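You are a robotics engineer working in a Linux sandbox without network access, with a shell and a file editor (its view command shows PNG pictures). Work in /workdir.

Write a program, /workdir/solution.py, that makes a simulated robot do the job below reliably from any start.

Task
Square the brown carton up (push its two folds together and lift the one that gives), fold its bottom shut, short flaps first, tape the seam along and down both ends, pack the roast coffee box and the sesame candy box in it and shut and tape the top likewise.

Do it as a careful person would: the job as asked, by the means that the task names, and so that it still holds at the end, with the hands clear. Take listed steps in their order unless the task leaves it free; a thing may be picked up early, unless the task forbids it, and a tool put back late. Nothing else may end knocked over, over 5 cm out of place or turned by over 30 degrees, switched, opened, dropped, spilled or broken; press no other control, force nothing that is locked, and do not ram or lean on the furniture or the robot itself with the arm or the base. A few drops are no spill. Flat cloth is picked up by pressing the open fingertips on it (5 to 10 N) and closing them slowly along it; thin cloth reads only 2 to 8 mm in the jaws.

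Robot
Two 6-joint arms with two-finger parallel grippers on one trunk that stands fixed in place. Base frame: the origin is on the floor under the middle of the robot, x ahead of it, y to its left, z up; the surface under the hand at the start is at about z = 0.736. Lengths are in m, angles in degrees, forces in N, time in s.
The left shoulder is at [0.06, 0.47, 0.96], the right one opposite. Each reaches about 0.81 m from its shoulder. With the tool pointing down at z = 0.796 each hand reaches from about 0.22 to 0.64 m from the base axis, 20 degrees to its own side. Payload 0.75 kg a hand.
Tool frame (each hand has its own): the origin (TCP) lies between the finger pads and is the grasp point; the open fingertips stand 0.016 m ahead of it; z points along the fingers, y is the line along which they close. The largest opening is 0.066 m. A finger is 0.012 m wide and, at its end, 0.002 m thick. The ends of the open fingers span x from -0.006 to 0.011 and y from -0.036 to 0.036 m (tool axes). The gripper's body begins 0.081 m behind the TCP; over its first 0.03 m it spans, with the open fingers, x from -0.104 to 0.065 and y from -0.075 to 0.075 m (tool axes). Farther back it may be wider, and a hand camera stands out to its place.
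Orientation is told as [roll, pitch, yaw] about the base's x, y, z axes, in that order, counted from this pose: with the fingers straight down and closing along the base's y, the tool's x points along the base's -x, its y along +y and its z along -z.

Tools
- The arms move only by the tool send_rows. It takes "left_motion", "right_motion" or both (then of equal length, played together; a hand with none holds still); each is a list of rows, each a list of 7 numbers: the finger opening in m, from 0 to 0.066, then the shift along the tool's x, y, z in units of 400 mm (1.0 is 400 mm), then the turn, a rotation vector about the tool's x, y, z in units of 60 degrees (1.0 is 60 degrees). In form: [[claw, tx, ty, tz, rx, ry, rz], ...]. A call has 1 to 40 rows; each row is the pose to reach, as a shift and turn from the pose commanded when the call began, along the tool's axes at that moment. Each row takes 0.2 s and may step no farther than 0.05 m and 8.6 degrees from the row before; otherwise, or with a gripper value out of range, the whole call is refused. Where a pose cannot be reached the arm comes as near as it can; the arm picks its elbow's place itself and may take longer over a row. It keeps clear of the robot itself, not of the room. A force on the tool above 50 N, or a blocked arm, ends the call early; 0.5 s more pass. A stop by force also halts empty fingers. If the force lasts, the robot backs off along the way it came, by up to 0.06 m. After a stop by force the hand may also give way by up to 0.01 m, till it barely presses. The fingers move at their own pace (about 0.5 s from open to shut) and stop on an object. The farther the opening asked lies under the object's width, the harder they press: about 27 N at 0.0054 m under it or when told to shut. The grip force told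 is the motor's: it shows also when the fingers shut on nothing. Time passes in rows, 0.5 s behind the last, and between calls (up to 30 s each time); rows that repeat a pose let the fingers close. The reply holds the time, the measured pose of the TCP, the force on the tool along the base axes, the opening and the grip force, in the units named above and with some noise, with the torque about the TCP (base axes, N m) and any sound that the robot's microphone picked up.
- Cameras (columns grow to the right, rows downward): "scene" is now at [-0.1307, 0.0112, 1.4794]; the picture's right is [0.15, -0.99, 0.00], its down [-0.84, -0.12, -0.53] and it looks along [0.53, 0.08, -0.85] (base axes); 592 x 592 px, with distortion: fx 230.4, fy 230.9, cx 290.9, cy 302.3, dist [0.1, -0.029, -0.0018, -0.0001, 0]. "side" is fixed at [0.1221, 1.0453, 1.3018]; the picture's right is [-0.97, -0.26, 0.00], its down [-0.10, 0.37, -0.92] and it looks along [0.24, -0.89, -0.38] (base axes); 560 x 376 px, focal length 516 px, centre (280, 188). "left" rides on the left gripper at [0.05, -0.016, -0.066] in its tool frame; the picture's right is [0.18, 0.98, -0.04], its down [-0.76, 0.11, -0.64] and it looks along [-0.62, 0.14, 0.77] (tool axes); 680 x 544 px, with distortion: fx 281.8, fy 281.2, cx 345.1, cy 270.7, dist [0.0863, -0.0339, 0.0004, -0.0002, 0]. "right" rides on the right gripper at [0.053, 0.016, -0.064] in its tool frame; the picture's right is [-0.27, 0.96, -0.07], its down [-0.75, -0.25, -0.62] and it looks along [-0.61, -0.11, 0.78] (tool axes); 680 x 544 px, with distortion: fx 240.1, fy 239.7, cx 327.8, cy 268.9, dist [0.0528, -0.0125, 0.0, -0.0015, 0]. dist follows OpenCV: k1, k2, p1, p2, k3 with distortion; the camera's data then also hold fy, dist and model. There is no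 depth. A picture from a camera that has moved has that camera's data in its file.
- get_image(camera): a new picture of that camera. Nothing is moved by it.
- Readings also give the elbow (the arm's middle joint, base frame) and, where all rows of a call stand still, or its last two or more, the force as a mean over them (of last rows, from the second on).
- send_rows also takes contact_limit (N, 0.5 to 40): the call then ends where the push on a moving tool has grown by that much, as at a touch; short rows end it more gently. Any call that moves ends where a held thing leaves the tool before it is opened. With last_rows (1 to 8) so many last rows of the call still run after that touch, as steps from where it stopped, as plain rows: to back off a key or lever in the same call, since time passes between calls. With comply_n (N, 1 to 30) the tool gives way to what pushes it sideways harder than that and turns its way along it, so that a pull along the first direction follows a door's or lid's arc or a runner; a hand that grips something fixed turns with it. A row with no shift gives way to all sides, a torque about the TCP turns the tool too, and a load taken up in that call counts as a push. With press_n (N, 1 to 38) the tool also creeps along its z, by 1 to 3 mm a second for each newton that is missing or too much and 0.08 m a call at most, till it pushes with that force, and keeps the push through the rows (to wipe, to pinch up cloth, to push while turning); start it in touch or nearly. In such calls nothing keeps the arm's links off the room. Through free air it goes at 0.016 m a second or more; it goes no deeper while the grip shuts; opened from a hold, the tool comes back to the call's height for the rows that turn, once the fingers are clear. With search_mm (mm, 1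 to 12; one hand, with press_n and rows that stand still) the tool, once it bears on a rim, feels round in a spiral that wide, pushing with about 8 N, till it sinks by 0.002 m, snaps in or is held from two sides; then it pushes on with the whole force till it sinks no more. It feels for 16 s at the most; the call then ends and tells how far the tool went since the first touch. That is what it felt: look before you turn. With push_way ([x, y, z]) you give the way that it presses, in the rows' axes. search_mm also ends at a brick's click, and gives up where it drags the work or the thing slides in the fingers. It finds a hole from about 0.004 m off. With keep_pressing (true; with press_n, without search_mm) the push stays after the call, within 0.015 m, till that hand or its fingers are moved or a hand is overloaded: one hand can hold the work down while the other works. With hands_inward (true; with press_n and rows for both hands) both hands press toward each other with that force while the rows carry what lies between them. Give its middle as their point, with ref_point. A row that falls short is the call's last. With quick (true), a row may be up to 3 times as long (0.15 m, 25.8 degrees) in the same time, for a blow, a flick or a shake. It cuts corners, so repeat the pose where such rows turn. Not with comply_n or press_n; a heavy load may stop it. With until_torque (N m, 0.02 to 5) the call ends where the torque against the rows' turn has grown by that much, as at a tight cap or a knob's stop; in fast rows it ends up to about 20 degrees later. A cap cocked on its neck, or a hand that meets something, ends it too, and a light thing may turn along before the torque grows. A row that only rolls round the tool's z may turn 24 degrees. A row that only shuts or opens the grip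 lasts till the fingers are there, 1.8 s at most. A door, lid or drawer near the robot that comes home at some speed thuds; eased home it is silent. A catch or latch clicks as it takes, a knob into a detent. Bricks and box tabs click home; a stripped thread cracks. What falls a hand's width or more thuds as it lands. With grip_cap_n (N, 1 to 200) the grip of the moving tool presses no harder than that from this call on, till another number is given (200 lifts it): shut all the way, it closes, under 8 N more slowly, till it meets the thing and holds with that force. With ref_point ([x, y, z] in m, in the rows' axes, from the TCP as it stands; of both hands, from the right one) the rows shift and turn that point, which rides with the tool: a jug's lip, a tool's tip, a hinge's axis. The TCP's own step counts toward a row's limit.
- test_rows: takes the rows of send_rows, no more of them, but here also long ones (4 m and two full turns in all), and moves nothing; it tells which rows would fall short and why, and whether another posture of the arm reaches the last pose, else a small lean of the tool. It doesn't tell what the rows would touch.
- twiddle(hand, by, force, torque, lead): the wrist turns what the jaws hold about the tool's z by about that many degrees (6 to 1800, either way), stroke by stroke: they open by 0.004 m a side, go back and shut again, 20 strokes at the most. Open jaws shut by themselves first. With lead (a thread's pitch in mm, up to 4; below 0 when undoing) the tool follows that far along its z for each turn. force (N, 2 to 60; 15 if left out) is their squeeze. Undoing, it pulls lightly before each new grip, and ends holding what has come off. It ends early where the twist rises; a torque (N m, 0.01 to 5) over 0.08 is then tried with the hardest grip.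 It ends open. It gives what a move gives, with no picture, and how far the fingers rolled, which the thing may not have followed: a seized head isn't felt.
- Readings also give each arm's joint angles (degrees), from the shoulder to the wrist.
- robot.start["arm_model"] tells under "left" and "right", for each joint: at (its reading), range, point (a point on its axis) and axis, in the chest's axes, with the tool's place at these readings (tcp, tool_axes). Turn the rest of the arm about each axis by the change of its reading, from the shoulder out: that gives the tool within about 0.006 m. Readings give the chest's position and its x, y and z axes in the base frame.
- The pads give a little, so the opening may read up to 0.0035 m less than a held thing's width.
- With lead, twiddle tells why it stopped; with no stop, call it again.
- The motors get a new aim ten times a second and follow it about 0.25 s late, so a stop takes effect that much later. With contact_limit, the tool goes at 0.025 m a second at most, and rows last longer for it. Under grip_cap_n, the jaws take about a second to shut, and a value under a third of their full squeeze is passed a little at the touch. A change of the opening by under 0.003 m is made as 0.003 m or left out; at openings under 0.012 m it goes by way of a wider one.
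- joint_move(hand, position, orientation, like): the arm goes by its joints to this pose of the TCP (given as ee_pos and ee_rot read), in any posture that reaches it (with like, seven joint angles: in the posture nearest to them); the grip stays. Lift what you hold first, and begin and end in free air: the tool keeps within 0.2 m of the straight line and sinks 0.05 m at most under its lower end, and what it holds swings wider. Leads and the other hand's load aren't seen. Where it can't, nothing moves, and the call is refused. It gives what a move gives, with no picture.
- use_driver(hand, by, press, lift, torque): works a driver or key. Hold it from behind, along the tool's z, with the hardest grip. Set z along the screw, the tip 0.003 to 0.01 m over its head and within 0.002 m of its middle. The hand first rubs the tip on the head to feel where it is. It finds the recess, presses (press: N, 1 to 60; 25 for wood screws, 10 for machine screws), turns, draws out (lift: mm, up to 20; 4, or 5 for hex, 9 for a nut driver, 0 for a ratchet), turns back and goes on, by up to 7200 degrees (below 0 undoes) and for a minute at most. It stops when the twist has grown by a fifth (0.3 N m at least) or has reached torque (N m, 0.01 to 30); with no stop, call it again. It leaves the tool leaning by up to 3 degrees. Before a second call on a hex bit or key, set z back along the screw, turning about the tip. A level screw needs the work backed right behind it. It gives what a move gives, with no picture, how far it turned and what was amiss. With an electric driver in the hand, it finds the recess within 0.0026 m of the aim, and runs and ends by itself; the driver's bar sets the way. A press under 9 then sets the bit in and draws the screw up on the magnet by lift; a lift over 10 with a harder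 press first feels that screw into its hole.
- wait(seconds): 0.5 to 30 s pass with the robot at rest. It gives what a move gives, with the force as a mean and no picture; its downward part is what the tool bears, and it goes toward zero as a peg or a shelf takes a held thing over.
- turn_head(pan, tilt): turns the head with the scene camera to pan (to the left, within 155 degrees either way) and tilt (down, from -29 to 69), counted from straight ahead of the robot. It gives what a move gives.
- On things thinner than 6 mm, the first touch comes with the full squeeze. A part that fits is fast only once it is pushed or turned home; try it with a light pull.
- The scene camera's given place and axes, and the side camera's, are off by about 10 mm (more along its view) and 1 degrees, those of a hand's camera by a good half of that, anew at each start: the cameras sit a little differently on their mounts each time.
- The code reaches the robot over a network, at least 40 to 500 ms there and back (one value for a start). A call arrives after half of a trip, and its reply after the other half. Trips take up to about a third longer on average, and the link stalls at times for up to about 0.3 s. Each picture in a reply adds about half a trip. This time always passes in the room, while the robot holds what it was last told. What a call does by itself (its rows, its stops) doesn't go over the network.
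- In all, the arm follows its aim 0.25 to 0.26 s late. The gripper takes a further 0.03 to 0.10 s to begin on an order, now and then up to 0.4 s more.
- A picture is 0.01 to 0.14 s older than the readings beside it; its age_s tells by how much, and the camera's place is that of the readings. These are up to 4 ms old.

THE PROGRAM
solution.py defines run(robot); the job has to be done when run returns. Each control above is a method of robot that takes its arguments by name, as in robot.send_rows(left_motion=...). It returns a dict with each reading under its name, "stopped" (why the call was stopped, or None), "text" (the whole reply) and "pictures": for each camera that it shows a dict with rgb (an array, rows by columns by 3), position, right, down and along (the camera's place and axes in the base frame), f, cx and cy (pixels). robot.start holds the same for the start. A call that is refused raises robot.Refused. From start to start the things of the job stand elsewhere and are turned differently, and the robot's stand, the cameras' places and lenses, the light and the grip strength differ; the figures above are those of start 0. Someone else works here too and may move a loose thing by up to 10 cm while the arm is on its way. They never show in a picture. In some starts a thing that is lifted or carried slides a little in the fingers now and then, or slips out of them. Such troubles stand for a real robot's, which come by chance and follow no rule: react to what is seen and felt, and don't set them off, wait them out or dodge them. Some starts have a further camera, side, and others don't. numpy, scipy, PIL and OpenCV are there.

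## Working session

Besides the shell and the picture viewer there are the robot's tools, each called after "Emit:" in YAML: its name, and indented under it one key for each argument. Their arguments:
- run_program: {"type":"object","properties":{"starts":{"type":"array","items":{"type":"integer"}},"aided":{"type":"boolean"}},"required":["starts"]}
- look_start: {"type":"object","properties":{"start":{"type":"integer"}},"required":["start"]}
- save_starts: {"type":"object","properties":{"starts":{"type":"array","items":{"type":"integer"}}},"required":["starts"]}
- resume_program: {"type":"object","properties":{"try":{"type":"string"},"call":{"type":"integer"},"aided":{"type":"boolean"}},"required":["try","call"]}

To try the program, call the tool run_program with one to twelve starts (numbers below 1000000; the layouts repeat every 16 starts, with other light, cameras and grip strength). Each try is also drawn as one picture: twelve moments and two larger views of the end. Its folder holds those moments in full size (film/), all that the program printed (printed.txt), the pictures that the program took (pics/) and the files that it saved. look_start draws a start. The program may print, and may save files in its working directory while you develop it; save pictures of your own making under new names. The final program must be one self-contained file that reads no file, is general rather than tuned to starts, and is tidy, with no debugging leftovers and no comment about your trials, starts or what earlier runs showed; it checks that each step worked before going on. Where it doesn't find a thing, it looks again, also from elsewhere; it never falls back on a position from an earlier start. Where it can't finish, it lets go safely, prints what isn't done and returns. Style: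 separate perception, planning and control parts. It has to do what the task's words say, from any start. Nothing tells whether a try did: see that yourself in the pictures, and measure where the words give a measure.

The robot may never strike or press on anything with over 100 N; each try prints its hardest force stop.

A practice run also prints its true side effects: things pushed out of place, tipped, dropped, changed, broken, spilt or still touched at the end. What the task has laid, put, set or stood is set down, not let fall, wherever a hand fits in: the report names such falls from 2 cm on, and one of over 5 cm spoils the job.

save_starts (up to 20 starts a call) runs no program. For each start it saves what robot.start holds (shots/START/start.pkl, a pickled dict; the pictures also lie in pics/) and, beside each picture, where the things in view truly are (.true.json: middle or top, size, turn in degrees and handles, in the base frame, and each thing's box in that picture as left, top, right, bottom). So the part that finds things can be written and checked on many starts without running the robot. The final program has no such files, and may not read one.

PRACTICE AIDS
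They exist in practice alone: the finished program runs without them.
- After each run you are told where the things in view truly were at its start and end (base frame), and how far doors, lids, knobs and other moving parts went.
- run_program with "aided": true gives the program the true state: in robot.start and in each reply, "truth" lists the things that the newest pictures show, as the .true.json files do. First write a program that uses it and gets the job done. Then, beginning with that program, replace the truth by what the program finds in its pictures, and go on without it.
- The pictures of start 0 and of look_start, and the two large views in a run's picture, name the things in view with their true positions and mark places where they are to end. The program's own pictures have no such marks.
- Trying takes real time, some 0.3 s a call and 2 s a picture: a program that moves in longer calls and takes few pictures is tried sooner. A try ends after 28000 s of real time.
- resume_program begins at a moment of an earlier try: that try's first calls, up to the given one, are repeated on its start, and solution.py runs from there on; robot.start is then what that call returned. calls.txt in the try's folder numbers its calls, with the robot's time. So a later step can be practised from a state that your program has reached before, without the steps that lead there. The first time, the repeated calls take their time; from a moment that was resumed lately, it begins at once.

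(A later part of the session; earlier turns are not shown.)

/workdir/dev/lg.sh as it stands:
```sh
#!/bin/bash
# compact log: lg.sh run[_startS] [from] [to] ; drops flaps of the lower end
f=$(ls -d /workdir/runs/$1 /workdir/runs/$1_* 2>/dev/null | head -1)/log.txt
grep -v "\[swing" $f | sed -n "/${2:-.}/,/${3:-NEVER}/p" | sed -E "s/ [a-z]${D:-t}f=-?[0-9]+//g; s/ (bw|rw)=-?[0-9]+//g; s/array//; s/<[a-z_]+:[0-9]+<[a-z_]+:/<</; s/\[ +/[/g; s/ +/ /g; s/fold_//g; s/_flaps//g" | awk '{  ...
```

Emit:
run_program:
  starts: [9,12,8,2,3,5,6,7]
  aided: true

```text
start 9: the program ran to its end; ended at 620 s after 404 calls; force stops 0; side effects: none; picture: runs/076_start9/film.png
truly, at the start (base frame, m): brown carton middle [0.375, -0.104, 0.739], turned -29.0 degrees; roast coffee box middle [0.578, 0.057, 0.766], turned 120.0 degrees; brown carton inside top [0.353, -0.143, 0.816], turned -29.0 degrees; sesame candy box middle [0.268, 0.178, 0.757], turned -150.0 degrees; brown carton left bottom flap middle [0.303, -0.161, 0.746], turned to 0.0 degrees (shut 90.0, open 0.0); brown carton front bottom flap middle [0.332, -0.182, 0.739], turned to 0.0 degrees (shut 90.0, open 0.0); brown carton left wall middle [0.344, -0.087, 0.746], turned to 2.0 degrees (shut 90.0, open 0.0); brown carton back bottom flap middle [0.463, -0.254, 0.749], turned to 0.0 degrees (shut 90.0, open 0.0); brown carton back wall middle [0.506, -0.176, 0.749], turned to 178.0 degrees (shut 90.0, open 0.0); brown carton right bottom flap middle [0.496, -0.267, 0.742], turned to -0.0 degrees (shut 90.0, open 0.0); brown carton left top flap middle [0.385, -0.012, 0.746], turned to 0.0 degrees (shut 90.0, open 0.0); brown carton front top flap middle [0.418, -0.026, 0.739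], turned to 0.0 degrees (shut 90.0, open 0.0); yellow lantern pane middle [0.364, 0.954, 0.797], turned -88.0 degrees; brown carton back top flap middle [0.549, -0.098, 0.749], turned to 0.0 degrees (shut 90.0, open 0.0); red lantern pane middle [0.419, 0.957, 0.797], turned -88.0 degrees; green lantern pane middle [0.475, 0.959, 0.797], turned -88.0 degrees
truly, at the end (base frame, m): roast coffee box middle [0.335, 0.359, 0.766], turned 157.0 degrees; brown carton inside top [0.351, 0.087, 0.816], turned -89.0 degrees; sesame candy box middle [0.422, 0.48, 0.757], turned 1.0 degrees; red tape gun middle [0.465, -0.517, 0.767], turned 56.0 degrees
truly, parts that move: brown carton left bottom flap turns from 90 (shut) to 0 (open) degrees: 0 at the start, 0 to 0 on the way, 0 at the end; brown carton front bottom flap turns from 90 (shut) to 0 (open) degrees: 0 at the start, 0 to 0 on the way, 0 at the end; brown carton left wall turns from 90 (shut) to 0 (open) degrees: 2 at the start, 2 to 2 on the way, 2 at the end; brown carton back bottom flap turns from 90 (shut) to 0 (open) degrees: 0 at the start, 0 to 0 on the way, 0 at the end; brown carton back wall turns from 90 (shut) to 0 (open) degrees: 178 at the start, 178 to 178 on the way, 178 at the end; brown carton right bottom flap turns from 90 (shut) to 0 (open) degrees: -0 at the start, -0 to -0 on the way, -0 at the end; brown carton left top flap turns from 90 (shut) to 0 (open) degrees: 0 at the start, 0 to 0 on the way, 0 at the end; brown carton front top flap turns from 90 (shut) to 0 (open) degrees: 0 at the start, 0 to 0 on the way, 0 at the end
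cal 58, STOP 91 swing:97<travel:103<put_box:196 stopped in row 24 (left hand): the held thing left the tool; the commanded pose is now the measured one
92 Trouble: stopped in row 24 (left hand): the held thing left the tool; the commanded pose is now the
room 116, 206 Trouble: the flat carton does not follow the fingers
302 Trouble: the flat carton does not follow the fingers
398 Trouble: the flat carton does not follow the fingers
FAIL open Failure('the flat carton does not follow the fingers') 404 [671, 661, 253, 248]

start 12: the program ran to its end; ended at 238 s after 145 calls; force stops 0; side effects: none; picture: runs/076_start12/film.png
truly, at the start (base frame, m): roast coffee box middle [0.406, 0.014, 0.776], turned 104.0 degrees; brown carton inside top [0.577, -0.158, 0.824], turned 177.0 degrees; sesame candy box middle [0.517, 0.035, 0.766], turned 172.0 degrees; yellow lantern pane middle [0.485, 0.833, 0.806], turned -89.0 degrees; brown carton back top flap middle [0.421, -0.285, 0.756], turned to 0.0 degrees (shut 90.0, open 0.0); red lantern pane middle [0.542, 0.834, 0.806], turned -89.0 degrees; brown carton back wall middle [0.425, -0.196, 0.756], turned to 178.0 degrees (shut 90.0, open 0.0); green lantern pane middle [0.596, 0.835, 0.806], turned -89.0 degrees; brown carton front top flap middle [0.571, -0.291, 0.747], turned to 0.0 degrees (shut 90.0, open 0.0); red lantern pane middle [0.48, 0.933, 0.806], turned -89.0 degrees; brown carton left top flap middle [0.606, -0.289, 0.754], turned to 0.0 degrees (shut 90.0, open 0.0); pine pane holder middle [0.54, 0.884, 0.758], turned -89.0 degrees; green lantern pane middle [0.537, 0.934, 0.806], turned -89.0 degrees; brown carton back bottom flap middle [0.429, -0.107, 0.756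], turned to 0.0 degrees (shut 90.0, open 0.0); brown carton right bottom flap middle [0.394, -0.109, 0.75], turned to -0.0 degrees (shut 90.0, open 0.0); brown carton left wall middle [0.61, -0.204, 0.754], turned to 2.0 degrees (shut 90.0, open 0.0)
truly, at the end (base frame, m): roast coffee box middle [0.342, 0.345, 0.776], turned 155.0 degrees; brown carton inside top [0.577, -0.158, 0.824], turned 177.0 degrees; sesame candy box middle [0.602, 0.338, 0.766], turned 167.0 degrees; red tape gun middle [0.458, -0.61, 0.774], turned -33.0 degrees; yellow lantern pane middle [0.485, 0.833, 0.806], turned -89.0 degrees
truly, parts that move: brown carton back top flap turns from 90 (shut) to 0 (open) degrees: 0 at the start, 0 to 0 on the way, 0 at the end; brown carton back wall turns from 90 (shut) to 0 (open) degrees: 178 at the start, 178 to 178 on the way, 178 at the end; brown carton front top flap turns from 90 (shut) to 0 (open) degrees: 0 at the start, 0 to 0 on the way, 0 at the end; brown carton left top flap turns from 90 (shut) to 0 (open) degrees: 0 at the start, 0 to 0 on the way, 0 at the end; brown carton back bottom flap turns from 90 (shut) to 0 (open) degrees: 0 at the start, 0 to 0 on the way, 0 at the end; brown carton right bottom flap turns from 90 (shut) to 0 (open) degrees: -0 at the start, -0 to -0 on the way, -0 at the end; brown carton left wall turns from 90 (shut) to 0 (open) degrees: 2 at the start, 2 to 2 on the way, 2 at the end; brown carton front bottom flap turns from 90 (shut) to 0 (open) degrees: 0 at the start, 0 to 0 on the way, 0 at the end
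cal 58, STOP 97 put_box:200<set_aside:210<make_room:155 left hand out of reach, approached as far as the arm can: row 4 (row 4: the arm would meet the robot's body; short by 0.009 m and 0.0 degrees)
98 Trouble: a pose was out of reach
room 121, 123 Trouble: the hands do not get at the flat carton's edges
131 Trouble: the hands do not get at the flat carton's edges
139 Trouble: the hands do not get at the flat carton's edges
FAIL open Failure("the hands do not get at the flat carton's edges") 145 [671, 661, 253, 247, 218, 20]

start 8: the program ran to its end; ended at 932 s after 590 calls; force stops 0; side effects: none; picture: runs/076_start8/film.png
truly, at the start (base frame, m): brown carton middle [0.355, -0.161, 0.733], turned -106.0 degrees; roast coffee box middle [0.484, 0.013, 0.759], turned -1.0 degrees; brown carton inside top [0.312, -0.149, 0.809], turned -106.0 degrees; sesame candy box middle [0.359, 0.098, 0.75], turned 5.0 degrees; brown carton back wall middle [0.313, -0.305, 0.742], turned to 178.0 degrees (shut 90.0, open 0.0); brown carton back top flap middle [0.399, -0.329, 0.742], turned to 0.0 degrees (shut 90.0, open 0.0); brown carton back bottom flap middle [0.228, -0.281, 0.742], turned to 0.0 degrees (shut 90.0, open 0.0); brown carton front top flap middle [0.44, -0.185, 0.733], turned to 0.0 degrees (shut 90.0, open 0.0); brown carton left wall middle [0.364, -0.127, 0.739], turned to 2.0 degrees (shut 90.0, open 0.0); brown carton left top flap middle [0.446, -0.15, 0.739], turned to 0.0 degrees (shut 90.0, open 0.0); brown carton front bottom flap middle [0.269, -0.136, 0.733], turned to 0.0 degrees (shut 90.0, open 0.0); brown carton left bottom flap middle [0.283, -0.104, 0.739], turned to 0.0 degrees (shut 90.0, open 0.0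); red tape gun middle [0.355, -0.547, 0.76], turned 5.0 degrees; carton leaflet middle [0.701, -0.285, 0.864], turned -92.0 degrees
truly, at the end (base frame, m): brown carton middle [0.363, -0.131, 0.783], turned 156.0 degrees; roast coffee box middle [0.34, -0.018, 0.766], turned -111.0 degrees; brown carton inside top [0.394, -0.061, 0.739], turned 156.0 degrees; sesame candy box middle [0.406, -0.063, 0.755], turned -114.0 degrees; red tape gun middle [0.436, -0.55, 0.76], turned 9.0 degrees; brown carton back top flap middle [0.404, -0.023, 0.834], turned to 90.3 degrees (shut 90.0, open 0.0); brown carton right top flap middle [0.324, -0.029, 0.83], turned to 90.0 degrees (shut 90.0, open 0.0); brown carton back wall middle [0.419, 0.012, 0.783], turned to 92.5 degrees (shut 90.0, open 0.0); brown carton right wall middle [0.289, -0.015, 0.783], turned to 87.5 degrees (shut 90.0, open 0.0); brown carton front top flap middle [0.378, -0.097, 0.834], turned to 89.9 degrees (shut 90.0, open 0.0); brown carton left top flap middle [0.458, -0.091, 0.83], turned to 90.0 degrees (shut 90.0, open 0.0); brown carton back bottom flap middle [0.404, -0.023, 0.733], turned to 90.0 degrees (shut 90.0, open 0.0); brown carton left wall middle [0.493, -0.105, 0.783], turned to 87.5 degrees (shut 90.0, open 0.0); brown carton front bottom flap middle [0.378, -0.097, 0.733], turned to 90.0 degrees (shut 90.0, open 0.0); brown carton left bottom flap middle [0.458, -0.091, 0.736], turned to 89.7 degrees (shut 90.0, open 0.0); carton leaflet middle [0.701, -0.285, 0.864], turned -92.0 degrees
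truly, parts that move: brown carton back wall turns from 90 (shut) to 0 (open) degrees: 178 at the start, 45 to 178 on the way, 92.5 at the end; brown carton back top flap turns from 90 (shut) to 0 (open) degrees: 0 at the start, -26.9 to 90.3 on the way, 90.3 at the end; brown carton back bottom flap turns from 90 (shut) to 0 (open) degrees: 0 at the start, -25.1 to 90.7 on the way, 90 at the end; brown carton front top flap turns from 90 (shut) to 0 (open) degrees: 0 at the start, -83.2 to 90 on the way, 89.9 at the end; brown carton left wall turns from 90 (shut) to 0 (open) degrees: 2 at the start, 2 to 135 on the way, 87.5 at the end; brown carton left top flap turns from 90 (shut) to 0 (open) degrees: 0 at the start, -0.5 to 103.8 on the way, 90 at the end; brown carton front bottom flap turns from 90 (shut) to 0 (open) degrees: 0 at the start, -83.1 to 90.3 on the way, 90 at the end; brown carton left bottom flap turns from 90 (shut) to 0 (open) degrees: 0 at the start, -5.1 to 116.1 on the way, 89.7 at the end
cal 58, room 112, open 167, stand 184, square 201, splay0 219, short 253, long 291, gun 306, tape 338, back 346, check 351, push 357, turn 371, splay 389, coffee 413, candy 437, splay2 452, STOP 482 fold_short_flaps:399 stopped in row 3 (left hand): the held thing left the tool; the commanded pose is now the measured one
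short2 487, long2 525, gun2 540, tape2 578, back2 586, FAIL check2 Failure('the seam is not taped all along') 590 [573, 20]

start 2: the program ran to its end; ended at 1005 s after 606 calls; force stops 0; side effects: none; picture: runs/076_start2/film.png
truly, at the start (base frame, m): roast coffee box middle [0.629, 0.127, 0.765], turned -66.0 degrees; brown carton inside top [0.343, -0.144, 0.811], turned -87.0 degrees; sesame candy box middle [0.382, 0.055, 0.754], turned 151.0 degrees; brown carton back top flap middle [0.485, -0.286, 0.743], turned to 0.0 degrees (shut 90.0, open 0.0); brown carton back wall middle [0.397, -0.291, 0.743], turned to 178.0 degrees (shut 90.0, open 0.0); brown carton right top flap middle [0.483, -0.321, 0.737], turned to -0.0 degrees (shut 90.0, open 0.0); brown carton right wall middle [0.399, -0.326, 0.737], turned to 2.0 degrees (shut 90.0, open 0.0); brown carton back bottom flap middle [0.308, -0.296, 0.743], turned to 0.0 degrees (shut 90.0, open 0.0); brown carton right bottom flap middle [0.314, -0.331, 0.737], turned to -0.0 degrees (shut 90.0, open 0.0); red tape gun middle [0.512, -0.475, 0.761], turned 14.0 degrees; brown carton front top flap middle [0.477, -0.136, 0.734], turned to 0.0 degrees (shut 90.0, open 0.0); yellow lantern pane middle [0.506, 0.893, 0.788], turned -89.0 degrees; brown carton left top flap middle [0.471, -0.101, 0.741], turned to 0.0 degrees (shut 90.0, open 0.0); brown carton left wall middle [0.386, -0.106, 0.741], turned to 2.0 degrees (shut 90.0, open 0.0); brown carton front bottom flap middle [0.299, -0.147, 0.734], turned to 0.0 degrees (shut 90.0, open 0.0); red lantern pane middle [0.559, 0.894, 0.788], turned -89.0 degrees
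truly, at the end (base frame, m): brown carton middle [0.352, -0.127, 0.785], turned 153.0 degrees; roast coffee box middle [0.322, -0.023, 0.772], turned -112.0 degrees; brown carton inside top [0.386, -0.059, 0.74], turned 153.0 degrees; sesame candy box middle [0.4, -0.063, 0.76], turned 65.0 degrees; red tape gun middle [0.511, -0.492, 0.761], turned 15.0 degrees
truly, parts that move: brown carton back top flap turns from 90 (shut) to 0 (open) degrees: 0 at the start, -26 to 90.5 on the way, 90.3 at the end; brown carton back wall turns from 90 (shut) to 0 (open) degrees: 178 at the start, 45 to 178 on the way, 92.6 at the end; brown carton right top flap turns from 90 (shut) to 0 (open) degrees: -0 at the start, -0 to 109.9 on the way, 90 at the end; brown carton right wall turns from 90 (shut) to 0 (open) degrees: 2 at the start, 2 to 135 on the way, 87.4 at the end; brown carton back bottom flap turns from 90 (shut) to 0 (open) degrees: 0 at the start, -24.5 to 90.6 on the way, 90 at the end; brown carton right bottom flap turns from 90 (shut) to 0 (open) degrees: -0 at the start, -0.6 to 104.9 on the way, 89.7 at the end; brown carton front top flap turns from 90 (shut) to 0 (open) degrees: 0 at the start, -82.6 to 90.3 on the way, 90.3 at the end; brown carton left top flap turns from 90 (shut) to 0 (open) degrees: 0 at the start, -1.1 to 103.4 on the way, 90 at the end
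cal 58, room 98, open 183, stand 200, square 217, splay0 235, short 269, long 307, gun 322, tape 355, back 363, check 368, push 374, turn 388, splay 406, coffee 430, candy 454, splay2 469, short2 503, long2 541, gun2 556, tape2 590, back2 598, check2 603, park 606,

start 3: the program ran to its end; ended at 277 s after 158 calls; force stops 0; side effects: none; picture: runs/076_start3/film.png
truly, at the start (base frame, m): brown carton middle [0.497, 0.006, 0.736], turned -99.0 degrees; roast coffee box middle [0.394, 0.18, 0.766], turned 160.0 degrees; brown carton inside top [0.453, 0.013, 0.813], turned -99.0 degrees; sesame candy box middle [0.571, 0.158, 0.755], turned 174.0 degrees; brown carton back bottom flap middle [0.386, -0.128, 0.745], turned to 0.0 degrees (shut 90.0, open 0.0); brown carton right bottom flap middle [0.384, -0.163, 0.739], turned to -0.0 degrees (shut 90.0, open 0.0); brown carton back wall middle [0.473, -0.142, 0.745], turned to 178.0 degrees (shut 90.0, open 0.0); brown carton front bottom flap middle [0.41, 0.02, 0.736], turned to 0.0 degrees (shut 90.0, open 0.0); brown carton left bottom flap middle [0.419, 0.054, 0.742], turned to 0.0 degrees (shut 90.0, open 0.0); brown carton back top flap middle [0.561, -0.156, 0.745], turned to 0.0 degrees (shut 90.0, open 0.0); brown carton left wall middle [0.503, 0.041, 0.742], turned to 2.0 degrees (shut 90.0, open 0.0); brown carton front top flap middle [0.585, -0.008, 0.736], turned to 0.0 degrees (shut 90.0, open 0.0); brown carton left top flap middle [0.587, 0.027, 0.742], turned to 0.0 degrees (shut 90.0, open 0.0)
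truly, at the end (base frame, m): brown carton middle [0.497, 0.006, 0.736], turned -99.0 degrees; roast coffee box middle [0.359, 0.459, 0.766], turned 178.0 degrees; brown carton inside top [0.453, 0.013, 0.813], turned -99.0 degrees; sesame candy box middle [0.572, 0.153, 0.755], turned 172.0 degrees; red tape gun middle [0.549, -0.414, 0.763], turned -26.0 degrees
truly, parts that move: brown carton back bottom flap turns from 90 (shut) to 0 (open) degrees: 0 at the start, 0 to 0 on the way, 0 at the end; brown carton right bottom flap turns from 90 (shut) to 0 (open) degrees: -0 at the start, -0 to -0 on the way, -0 at the end; brown carton back wall turns from 90 (shut) to 0 (open) degrees: 178 at the start, 178 to 178 on the way, 178 at the end; brown carton front bottom flap turns from 90 (shut) to 0 (open) degrees: 0 at the start, 0 to 0 on the way, -0 at the end; brown carton left bottom flap turns from 90 (shut) to 0 (open) degrees: 0 at the start, 0 to 0.4 on the way, 0.4 at the end; brown carton back top flap turns from 90 (shut) to 0 (open) degrees: 0 at the start, 0 to 0 on the way, -0 at the end; brown carton left wall turns from 90 (shut) to 0 (open) degrees: 2 at the start, 2 to 2 on the way, 2 at the end; brown carton front top flap turns from 90 (shut) to 0 (open) degrees: 0 at the start, 0 to 0.2 on the way, 0.2 at the end
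cal 58, STOP 74 swing:97<travel:103<put_box:196 stopped in row 1 (left hand): the held thing left the tool; the commanded pose is now the measured one
75 Trouble: stopped in row 1 (left hand): the held thing left the tool; the commanded pose is now the 
STOP 92 swing:97<travel:103<put_box:196 stopped in row 1 (left hand): the held thing left the tool; the commanded pose is now the measured one
93 Trouble: stopped in row 1 (left hand): the held thing left the tool; the commanded pose is now the 
124 Trouble: the fingers came down on something
138 Trouble: the fingers came down on something
152 Trouble: the fingers came down on something
FAIL room Stopped('the fingers came down on something') 158 [155, 661, 209, 178]

start 5: the program ran to its end; ended at 715 s after 422 calls; force stops 0; side effects: none; picture: runs/076_start5/film.png
truly, at the start (base frame, m): brown carton middle [0.44, -0.086, 0.748], turned -125.0 degrees; roast coffee box middle [0.331, 0.27, 0.776], turned -89.0 degrees; brown carton inside top [0.403, -0.06, 0.824], turned -125.0 degrees; sesame candy box middle [0.546, 0.15, 0.766], turned -33.0 degrees; brown carton back bottom flap middle [0.281, -0.157, 0.757], turned to 0.0 degrees (shut 90.0, open 0.0); brown carton back wall middle [0.354, -0.208, 0.757], turned to 178.0 degrees (shut 90.0, open 0.0); brown carton front bottom flap middle [0.367, -0.035, 0.748], turned to 0.0 degrees (shut 90.0, open 0.0); brown carton right bottom flap middle [0.264, -0.188, 0.75], turned to -0.0 degrees (shut 90.0, open 0.0); brown carton left bottom flap middle [0.391, -0.008, 0.754], turned to 0.0 degrees (shut 90.0, open 0.0); brown carton left wall middle [0.46, -0.057, 0.754], turned to 2.0 degrees (shut 90.0, open 0.0); brown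 carton back top flap middle [0.426, -0.259, 0.757], turned to 0.0 degrees (shut 90.0, open 0.0); brown carton front top flap middle [0.513, -0.137, 0.748], turned to 0.0 degrees (shut 90.0, open 0.0); brown carton left top flap middle [0.53, -0.106, 0.754], turned to 0.0 degrees (shut 90.0, open 0.0); red tape gun middle [0.414, -0.434, 0.775], turned -5.0 degrees
truly, at the end (base frame, m): brown carton middle [0.354, -0.131, 0.872], turned -26.0 degrees; roast coffee box middle [0.558, 0.409, 0.776], turned -7.0 degrees; brown carton inside top [0.387, -0.062, 0.917], turned -26.0 degrees; sesame candy box middle [0.362, 0.438, 0.766], turned -7.0 degrees; red tape gun middle [0.435, -0.432, 0.775], turned -11.0 degrees; brown carton back bottom flap middle [0.408, -0.029, 0.923], turned to 90.3 degrees (shut 90.0, open 0.0); brown carton left bottom flap middle [0.323, -0.031, 0.919], turned to 90.0 degrees (shut 90.0, open 0.0); brown carton back wall middle [0.425, 0.006, 0.872], turned to 91.8 degrees (shut 90.0, open 0.0); brown carton left wall middle [0.289, -0.014, 0.872], turned to 88.2 degrees (shut 90.0, open 0.0); brown carton front bottom flap middle [0.371, -0.096, 0.923], turned to 90.2 degrees (shut 90.0, open 0.0); brown carton right bottom flap middle [0.456, -0.094, 0.919], turned to 90.0 degrees (shut 90.0, open 0.0); brown carton back top flap middle [0.424, 0.005, 0.784], turned to 1.7 degrees (shut 90.0, open 0.0); brown carton right wall middle [0.49, -0.111, 0.872], turned to 88.2 degrees (shut 90.0, open 0.0); brown carton left top flap middle [0.289, -0.014, 0.788], turned to 0.0 degrees (shut 90.0, open 0.0); brown carton right top flap middle [0.49, -0.111, 0.788], turned to -0.0 degrees (shut 90.0, open 0.0); brown carton front top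 flap middle [0.354, -0.13, 0.784], turned to 0.7 degrees (shut 90.0, open 0.0)
truly, parts that move: brown carton back bottom flap turns from 90 (shut) to 0 (open) degrees: 0 at the start, -25.8 to 90.3 on the way, 90.3 at the end; brown carton back wall turns from 90 (shut) to 0 (open) degrees: 178 at the start, 45 to 178 on the way, 91.8 at the end; brown carton front bottom flap turns from 90 (shut) to 0 (open) degrees: 0 at the start, -82.9 to 90.3 on the way, 90.2 at the end; brown carton right bottom flap turns from 90 (shut) to 0 (open) degrees: -0 at the start, -0.7 to 104 on the way, 90 at the end; brown carton left bottom flap turns from 90 (shut) to 0 (open) degrees: 0 at the start, -5.4 to 114.4 on the way, 90 at the end; brown carton left wall turns from 90 (shut) to 0 (open) degrees: 2 at the start, 2 to 135 on the way, 88.2 at the end; brown carton back top flap turns from 90 (shut) to 0 (open) degrees: 0 at the start, -0.2 to 8.6 on the way, 1.7 at the end; brown carton front top flap turns from 90 (shut) to 0 (open) degrees: 0 at the start, -2.4 to 4.9 on the way, 0.7 at the end
cal 58, room 112, 202 Trouble: the flat carton does not follow the fingers
open 233, stand 250, square 267, splay0 285, STOP 315 fold_short_flaps:399 stopped in row 3 (left hand): the held thing left the tool; the commanded pose is now the measured one
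short 320, long 358, gun 373, tape 411, back 418, FAIL check Failure('the seam is not taped all along') 422 [573, 20]

start 6: the program ran to its end; ended at 13 s after 9 calls; force stops 0; side effects: none; picture: runs/076_start6/film.png
truly, at the start (base frame, m): brown carton middle [0.5, -0.165, 0.733], turned -107.0 degrees; roast coffee box middle [0.357, 0.103, 0.76], turned 47.0 degrees; brown carton inside top [0.457, -0.152, 0.81], turned -107.0 degrees; sesame candy box middle [0.501, 0.174, 0.751], turned -91.0 degrees; brown carton back bottom flap middle [0.371, -0.282, 0.742], turned to 0.0 degrees (shut 90.0, open 0.0); brown carton right bottom flap middle [0.364, -0.317, 0.735], turned to -0.0 degrees (shut 90.0, open 0.0); brown carton back wall middle [0.456, -0.309, 0.742], turned to 178.0 degrees (shut 90.0, open 0.0); brown carton front bottom flap middle [0.415, -0.139, 0.733], turned to 0.0 degrees (shut 90.0, open 0.0); brown carton left bottom flap middle [0.429, -0.107, 0.739], turned to 0.0 degrees (shut 90.0, open 0.0); brown carton left wall middle [0.51, -0.132, 0.739], turned to 2.0 degrees (shut 90.0, open 0.0); brown carton back top flap middle [0.541, -0.335, 0.742], turned to 0.0 degrees (shut 90.0, open 0.0); brown carton front top flap middle [0.585, -0.191, 0.733], turned to 0.0 degrees (shut 90.0, open 0.0); brown carton left top flap middle [0.591, -0.157, 0.739], turned to 0.0 degrees (shut 90.0, open 0.0); red tape gun middle [0.518, -0.534, 0.76], turned -2.0 degrees
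truly, at the end (base frame, m): brown carton middle [0.5, -0.165, 0.733], turned -107.0 degrees; roast coffee box middle [0.357, 0.103, 0.76], turned 47.0 degrees; brown carton inside top [0.457, -0.152, 0.81], turned -107.0 degrees; sesame candy box middle [0.501, 0.174, 0.751], turned -91.0 degrees
truly, parts that move: brown carton back bottom flap turns from 90 (shut) to 0 (open) degrees: 0 at the start, 0 to 0 on the way, 0 at the end; brown carton right bottom flap turns from 90 (shut) to 0 (open) degrees: -0 at the start, -0 to -0 on the way, -0 at the end; brown carton back wall turns from 90 (shut) to 0 (open) degrees: 178 at the start, 178 to 178 on the way, 178 at the end; brown carton front bottom flap turns from 90 (shut) to 0 (open) degrees: 0 at the start, 0 to 0 on the way, 0 at the end; brown carton left bottom flap turns from 90 (shut) to 0 (open) degrees: 0 at the start, 0 to 0 on the way, 0 at the end; brown carton left wall turns from 90 (shut) to 0 (open) degrees: 2 at the start, 2 to 2 on the way, 2 at the end; brown carton back top flap turns from 90 (shut) to 0 (open) degrees: 0 at the start, 0 to 0 on the way, 0 at the end; brown carton front top flap turns from 90 (shut) to 0 (open) degrees: 0 at the start, 0 to 0 on the way, 0 at the end
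5 Trouble: a box is not to be seen
FAIL cal AttributeError("'NoneType' object has no attribute 'clearances'") 9 Traceback (most recent call last):
  File "/workdir/src/h_job.py", line 661, in attempt
    return step(*arguments)
  File "/workdir/src/h_job.py", line 129, in calibrate
    self.survey(scene, before[2, 3])
    ~~~~~~~~~~~^^^^^^^^^^^^^^^^^^^^^
  File "/workdir/src/h_job.py", line 82, in survey
    require(len(self.boxes) == len(BOX_SIZES), "a box is not to be seen")
    ~~~~~~~^^^^^^^^^^^^^^^^^^^^^^^^^^^^^^^^^^^^^^^^^^^^^^^^^^^^^^^^^^^^^^
  File "/workdir/src/h_job.py", line 20, in require
    raise Failure(complaint)
lib.Failure: a box is not to be seen

During handling of the above exception, another exception occurred:

Traceback (most recent call last):
  File "/workdir/dev/harness.py", line 100, in go
    try: f()
         ~^^
  File "/workdir/src/h_job.py", line 671, in <lambda>
    return [("cal", lambda: A(self.calibrate)), ("room", self.make_room), ("open", lambda: A(self.open_up)),
                            ~^^^^^^^^^^^^^^^^
  File "/workdir/src/h_job.py", line 664, in attempt
    self.let_go(arms or self.rig.arms)
    ~~~~~~~~~~~^^^^^^^^^^^^^^^^^^^^^^^
  File "/workdir/src/h_job.py", line 655, in let_go
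    action(arm)
    ~~~~~~^^^^^
  File "/workdir/src/h_job.py", line 107, in park
    self.swing(arm, PARKED)
    ~~~~~~~~~~^^^^^^^^^^^^^
  File "/workdir/src/h_job.py", line 95, in swing
    route = Router(arm.spheres, lambda spheres: self.room.clearances(spheres, cuboids, others), allowed, arm.aim_q, goal).route()
            ~~~~~~^^^^^^^^^^^^^^^^^^^^^^^^^^^^^^^^^^^^^^^^^^^^^^^^^^^^^^^^^^^^^^^^^^^^^^^^^^^^^^^^^^^^^^^^^^^^^^^^^^^^^^^
  File "/workdir/src/e_planning.py", line 110, in __init__
    self.ends = [(spheres[:, :3], clearances(spheres)) for spheres in map(spheres_at, (start, goal))]
                                  ~~~~~~~~~~^^^^^^^^^
  File "/workdir/src/h_job.py", line 95, in <lambda>
    route = Router(arm.spheres, lambda spheres: self.room.clearances(spheres, cuboids, others), allowed, arm.aim_q, goal).route()
                                                ^^^^^^^^^^^^^^^^^^^^
AttributeError: 'NoneType' object has no attribute 'clearances'

start 7: the program ran to its end; ended at 1007 s after 604 calls; force stops 0; side effects: none; picture: runs/076_start7/film.png
truly, at the start (base frame, m): roast coffee box middle [0.41, 0.041, 0.774], turned -62.0 degrees; brown carton inside top [0.361, -0.193, 0.821], turned -79.0 degrees; sesame candy box middle [0.589, -0.058, 0.764], turned -98.0 degrees; brown carton back bottom flap middle [0.346, -0.348, 0.753], turned to 0.0 degrees (shut 90.0, open 0.0); brown carton back wall middle [0.433, -0.332, 0.753], turned to 178.0 degrees (shut 90.0, open 0.0); brown carton back top flap middle [0.52, -0.315, 0.753], turned to 0.0 degrees (shut 90.0, open 0.0); yellow lantern pane middle [0.533, 0.854, 0.799], turned -91.0 degrees; brown carton front bottom flap middle [0.318, -0.201, 0.744], turned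 to 0.0 degrees (shut 90.0, open 0.0); red tape gun middle [0.482, -0.599, 0.771], turned -38.0 degrees; red lantern pane middle [0.587, 0.853, 0.799], turned -91.0 degrees; brown carton left bottom flap middle [0.315, -0.166, 0.751], turned to 0.0 degrees (shut 90.0, open 0.0); brown carton left wall middle [0.398, -0.15, 0.751], turned to 2.0 degrees (shut 90.0, open 0.0); brown carton front top flap middle [0.492, -0.168, 0.744], turned to 0.0 degrees (shut 90.0, open 0.0); green lantern pane middle [0.637, 0.852, 0.799], turned -91.0 degrees; brown carton left top flap middle [0.482, -0.134, 0.751], turned to 0.0 degrees (shut 90.0, open 0.0); red lantern pane middle [0.531, 0.948, 0.799], turned -91.0 degrees
truly, at the end (base frame, m): brown carton middle [0.363, -0.133, 0.795], turned 153.0 degrees; roast coffee box middle [0.335, -0.024, 0.782], turned -119.0 degrees; brown carton inside top [0.398, -0.064, 0.75], turned 153.0 degrees; sesame candy box middle [0.411, -0.067, 0.769], turned -115.0 degrees; red tape gun middle [0.487, -0.601, 0.771], turned -41.0 degrees
truly, parts that move: brown carton back bottom flap turns from 90 (shut) to 0 (open) degrees: 0 at the start, -24.3 to 90.7 on the way, 90 at the end; brown carton back wall turns from 90 (shut) to 0 (open) degrees: 178 at the start, 45 to 178 on the way, 92.6 at the end; brown carton back top flap turns from 90 (shut) to 0 (open) degrees: 0 at the start, -26.1 to 90.5 on the way, 90.3 at the end; brown carton front bottom flap turns from 90 (shut) to 0 (open) degrees: 0 at the start, -83.3 to 90.3 on the way, 90 at the end; brown carton left bottom flap turns from 90 (shut) to 0 (open) degrees: 0 at the start, -5 to 112 on the way, 89.7 at the end; brown carton left wall turns from 90 (shut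) to 0 (open) degrees: 2 at the start, 2 to 135 on the way, 87.4 at the end; brown carton front top flap turns from 90 (shut) to 0 (open) degrees: 0 at the start, -83.4 to 90.3 on the way, 90.3 at the end; brown carton left top flap turns from 90 (shut) to 0 (open) degrees: 0 at the start, -1 to 104.6 on the way, 90 at the end
cal 58, room 115, open 170, stand 187, square 204, splay0 222, short 256, long 294, gun 309, tape 344, back 351, check 356, push 362, turn 376, splay 395, 397 Trouble: the roast coffee box is not to be seen
coffee 427, candy 451, splay2 466, short2 500, long2 538, gun2 553, tape2 589, back2 596, check2 601, park 604,
```

```bash
cd /workdir
dev/lg.sh 076_start9 "== open" | head -36 | cut -c1-150; dev/lg.sh 076_start5 "== open" | sed -n 3,28p | cut -c1-150
```

```text
== open
118 see_flat [lay_out:245<open_up:253] [0.38 -0.101 0.736] -28.0 err [0 0 0] 0.0 sup [1.0, 0.77] 0.2s
122 see_flat [slide_flat:227<<253] [0.38 -0.101 0.736] -28.0 err [0 0 0] 0.1 sup [0.99, 0.79] 0.2s
 123 213s [slide_flat:229<<253] l [258 -71 780] lag[-3 0 -2] F[0 0 2] g0.0 | r [605 -266 786] lag[-3 -2 -7] F[2 1 2] g0.0
 124 215s [slide_flat:230<<253] l [256 -74 756] lag[-1 3 -8] F[-6 13 12] g0.0 | r [604 -267 756] lag[-2 -1 -7] F[-12 -4 7] g0.0
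 125 216s [slide_flat:233<<253] l [255 -72 761] lag[0 1 -3] F[2 -5 -5] g0.0 | r [606 -267 766] lag[-4 -1 -7] F[6 2 -3] g0.0
 126 217s [slide_flat:235<<253] l [281 -75 764] lag[-17 -1 -5] F[-4 5 3] g0.0 | r [593 -254 766] lag[0 -9 -7] F[10 2 -4] g0.0
 127 220s [slide_flat:235<<253] l [283 44 766] lag[-8 1 -5] F[4 -5 -4] g0.0 | r [498 -253 765] lag[2 -7 -4] F[6 1 -4] g0.0
 128 224s [slide_flat:235<<253] l [317 136 764] lag[-4 6 -4] F[-4 3 2] g0.0 | r [392 -223 765] lag[1 -5 -4] F[4 2 -3] g0.0
 129 226s [slide_flat:235<<253] l [389 149 766] lag[1 9 -6] F[-6 5 2] g0.0 | r [315 -213 764] lag[-1 0 -3] F[3 2 -3] g0.0
 130 227s [slide_flat:238<<253] l [399 171 766] lag[-7 -1 -7] F[8 -4 -4] g0.0 | r [317 -226 764] lag[-6 1 -4] F[2 3 -2] g0.0
 131 229s [slide_flat:239<<253] l [398 172 816] lag[-6 -2 -6] F[8 -5 -1] g0.0 | r [318 -226 814] lag[-7 2 -4] F[-1 0 -3] g0.0
133 see_flat [lay_out:245<open_up:253] [0.402 0.049 0.736] -89.7 err [2 -1 0] 0.4 sup [0.96, 0.95] 0.2s
137 see_flat [slide_flat:227<<253] [0.402 0.048 0.736] -89.7 err [2 -1 0] 0.3 sup [1.0, 0.98] 0.2s
 138 245s [slide_flat:229<<253] l [402 180 783] lag[-3 -2 -4] F[-1 1 2] g0.0 | r [410 -232 783] lag[-4 1 -4] F[1 0 2] g0.0
 139 247s [slide_flat:230<<253] l [406 178 753] lag[-7 1 -6] F[-3 4 4] g0.0 | r [410 -231 753] lag[-3 0 -5] F[-9 -4 10] g0.0
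 140 248s [slide_flat:233<<253] l [408 177 763] lag[-9 1 -7] F[4 -2 -3] g0.0 | r [412 -232 759] lag[-5 1 -4] F[1 2 -3] g0.0
 141 249s [slide_flat:235<<253] l [399 161 761] lag[0 8 -5] F[-4 3 2] g0.0 | r [407 -215 759] lag[0 -6 -3] F[-4 -3 2] g0.0
 142 250s [slide_flat:235<<253] l [403 156 762] lag[1 8 -4] F[-4 2 3] g0.0 | r [388 -219 762] lag[0 -6 -4] F[3 2 -3] g0.0
 143 251s [slide_flat:235<<253] l [407 153 763] lag[1 7 -5] F[-4 2 2] g0.0 | r [369 -223 762] lag[0 -5 -4] F[3 2 -4] g0.0
 144 252s [slide_flat:235<<253] l [419 150 763] lag[2 8 -5] F[-4 3 2] g0.0 | r [357 -222 761] lag[1 -4 -3] F[4 3 -3] g0.0
 145 253s [slide_flat:238<<253] l [428 171 765] lag[-6 0 -8] F[5 -4 -4] g0.0 | r [361 -240 762] lag[-5 2 -5] F[3 2 -3] g0.0
 146 254s [slide_flat:239<<253] l [428 171 814] lag[-6 0 -7] F[-1 1 -3] g0.0 | r [361 -239 811] lag[-5 1 -4] F[-1 0 -3] g0.0
148 see_flat [lay_out:245<open_up:253] [0.401 0.052 0.736] -89.0 err [2 -1 0] 0.0 sup [0.97, 0.95] 0.2s
152 see_flat [slide_flat:227<<253] [0.401 0.052 0.736] -89.1 err [2 -1 0] -0.0 sup [1.0, 0.96] 0.2s
 153 262s [slide_flat:229<<253] l [400 182 783] lag[-4 0 -5] F[-1 0 1] g0.0 | r [412 -228 782] lag[-3 1 -4] F[1 0 2] g0.0
 154 264s [slide_flat:230<<253] l [402 181 753] lag[-6 1 -5] F[-5 3 5] g0.0 | r [412 -227 753] lag[-4 0 -5] F[-7 -3 8] g0.0
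 155 265s [slide_flat:233<<253] l [404 180 762] lag[-8 2 -6] F[2 -2 -3] g0.0 | r [414 -228 761] lag[-6 0 -5] F[1 1 -4] g0.0
 156 266s [slide_flat:235<<253] l [397 165 761] lag[0 7 -5] F[-4 4 2] g0.0 | r [409 -212 760] lag[-1 -5 -4] F[-4 -4 4] g0.0
 157 267s [slide_flat:235<<253] l [402 159 762] lag[1 8 -4] F[-3 3 3] g0.0 | r [388 -217 762] lag[1 -6 -5] F[4 1 -4] g0.0
 158 268s [slide_flat:235<<253] l [407 153 763] lag[1 7 -5] F[-3 2 1] g0.0 | r [370 -223 762] lag[0 -4 -5] F[4 1 -2] g0.0
 159 269s [slide_flat:235<<253] l [419 151 762] lag[1 7 -4] F[-4 2 2] g0.0 | r [359 -223 762] lag[-1 -3 -4] F[4 1 -2] g0.0
 160 270s [slide_flat:238<<253] l [429 170 765] lag[-7 0 -8] F[5 -3 -4] g0.0 | r [361 -240 762] lag[-6 2 -5] F[3 2 -3] g0.0
 161 272s [slide_flat:239<<253] l [428 171 813] lag[-6 -1 -6] F[1 1 -3] g0.0 | r [361 -239 813] lag[-6 1 -6] F[-1 0 -3] g0.0
163 see_flat [lay_out:245<open_up:253] [0.401 0.055 0.736] -88.9 err [2 -1 0] 0.2 sup [0.99, 0.95] 0.2s
114 see_flat [lay_out:245<open_up:253] [0.438 -0.087 0.744] -124.9 err [0 0 0] 0.0 sup [0.99, 0.91] 0.2s
118 see_flat [slide_flat:227<<253] [0.438 -0.087 0.744] -124.9 err [0 0 0] -0.0 sup [0.97, 0.88] 0.2s
 119 206s [slide_flat:229<<253] l [507 22 784] lag[3 -1 2] F[1 -2 3] g0.0 | r [280 -318 785] lag[0 1 1] F[1 -1 2] g0.0
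 120 208s [slide_flat:230<<253] l [511 20 763] lag[-2 1 -8] F[-12 10 9] g0.0 | r [280 -318 761] lag[0 1 -6] F[-13 -13 34] g0.0
 121 209s [slide_flat:233<<253] l [510 22 768] lag[-1 -1 -2] F[9 -7 -4] g0.0 | r [281 -319 765] lag[-1 1 -1] F[2 1 -4] g0.0
 122 211s [slide_flat:235<<253] l [503 6 774] lag[1 7 -8] F[-3 7 2] g0.0 | r [285 -310 764] lag[0 0 0] F[-7 -5 4] g0.0
 123 213s [slide_flat:235<<253] l [468 71 771] lag[8 13 -4] F[5 -5 -3] g0.0 | r [307 -263 767] lag[0 -3 -1] F[-4 -3 2] g0.0
 124 216s [slide_flat:235<<253] l [442 141 772] lag[6 10 -4] F[4 -4 -2] g0.0 | r [329 -215 767] lag[1 -5 -1] F[-4 -3 2] g0.0
 125 217s [slide_flat:235<<253] l [415 149 772] lag[5 9 -4] F[4 -3 -2] g0.0 | r [356 -219 768] lag[2 -7 -2] F[-4 -1 1] g0.0
 126 218s [slide_flat:238<<253] l [422 165 772] lag[0 5 -5] F[4 -5 -1] g0.0 | r [356 -238 765] lag[-1 0 0] F[5 2 -3] g0.0
 127 219s [slide_flat:239<<253] l [423 169 816] lag[-1 1 1] F[-1 0 -3] g0.0 | r [358 -239 816] lag[-2 1 -1] F[0 1 -3] g0.0
129 see_flat [lay_out:245<open_up:253] [0.443 0.049 0.744] -111.2 err [-1 -1 0] -0.3 sup [0.99, 0.87] 0.2s
133 see_flat [slide_flat:227<<253] [0.443 0.049 0.744] -111.3 err [-1 -1 0] -0.4 sup [0.97, 0.82] 0.2s
 134 238s [slide_flat:229<<253] l [485 172 783] lag[3 -1 3] F[-2 1 1] g0.0 | r [341 -213 785] lag[3 1 1] F[-1 0 3] g0.0
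 135 240s [slide_flat:230<<253] l [488 172 761] lag[-1 -1 -6] F[-10 6 10] g0.0 | r [341 -214 759] lag[3 1 -4] F[-18 -18 30] g0.0
 136 241s [slide_flat:233<<253] l [491 172 769] lag[-4 0 -5] F[7 -4 -3] g0.0 | r [343 -213 762] lag[0 0 0] F[2 2 -2] g0.0
 137 243s [slide_flat:235<<253] l [478 146 771] lag[6 16 -7] F[-4 2 1] g0.0 | r [350 -199 765] lag[-3 -4 -2] F[-3 -3 3] g0.0
 138 244s [slide_flat:235<<253] l [453 146 770] lag[6 13 -3] F[6 -3 -3] g0.0 | r [346 -209 767] lag[1 -5 -3] F[2 3 -3] g0.0
 139 246s [slide_flat:235<<253] l [428 145 770] lag[5 11 -3] F[6 -3 -1] g0.0 | r [344 -219 767] lag[1 -5 -2] F[2 3 -2] g0.0
 140 247s [slide_flat:235<<253] l [417 149 770] lag[4 9 -3] F[6 -2 -1] g0.0 | r [359 -219 766] lag[-1 -7 -2] F[-3 0 2] g0.0
 141 248s [slide_flat:238<<253] l [423 165 770] lag[-1 5 -5] F[4 -4 0] g0.0 | r [357 -237 763] lag[-1 -1 1] F[3 3 -3] g0.0
 142 249s [slide_flat:239<<253] l [425 171 819] lag[-3 -1 -3] F[0 0 -3] g0.0 | r [358 -237 814] lag[-2 -1 0] F[-1 0 -4] g0.0
144 see_flat [lay_out:245<open_up:253] [0.427 0.068 0.744] -104.9 err [-1 -1 0] -0.1 sup [0.97, 0.86] 0.2s
148 see_flat [slide_flat:227<<253] [0.427 0.068 0.744] -105.0 err [-1 -1 0] -0.1 sup [0.97, 0.83] 0.2s
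 149 257s [slide_flat:229<<253] l [457 195 786] lag[0 -1 0] F[0 -1 2] g0.0 | r [355 -202 786] lag[2 -1 0] F[0 1 2] g0.0
 150 259s [slide_flat:230<<253] l [458 194 762] lag[0 -1 -6] F[-12 8 17] g0.0 | r [355 -205 760] lag[2 2 -5] F[-16 -17 27] g0.0
```

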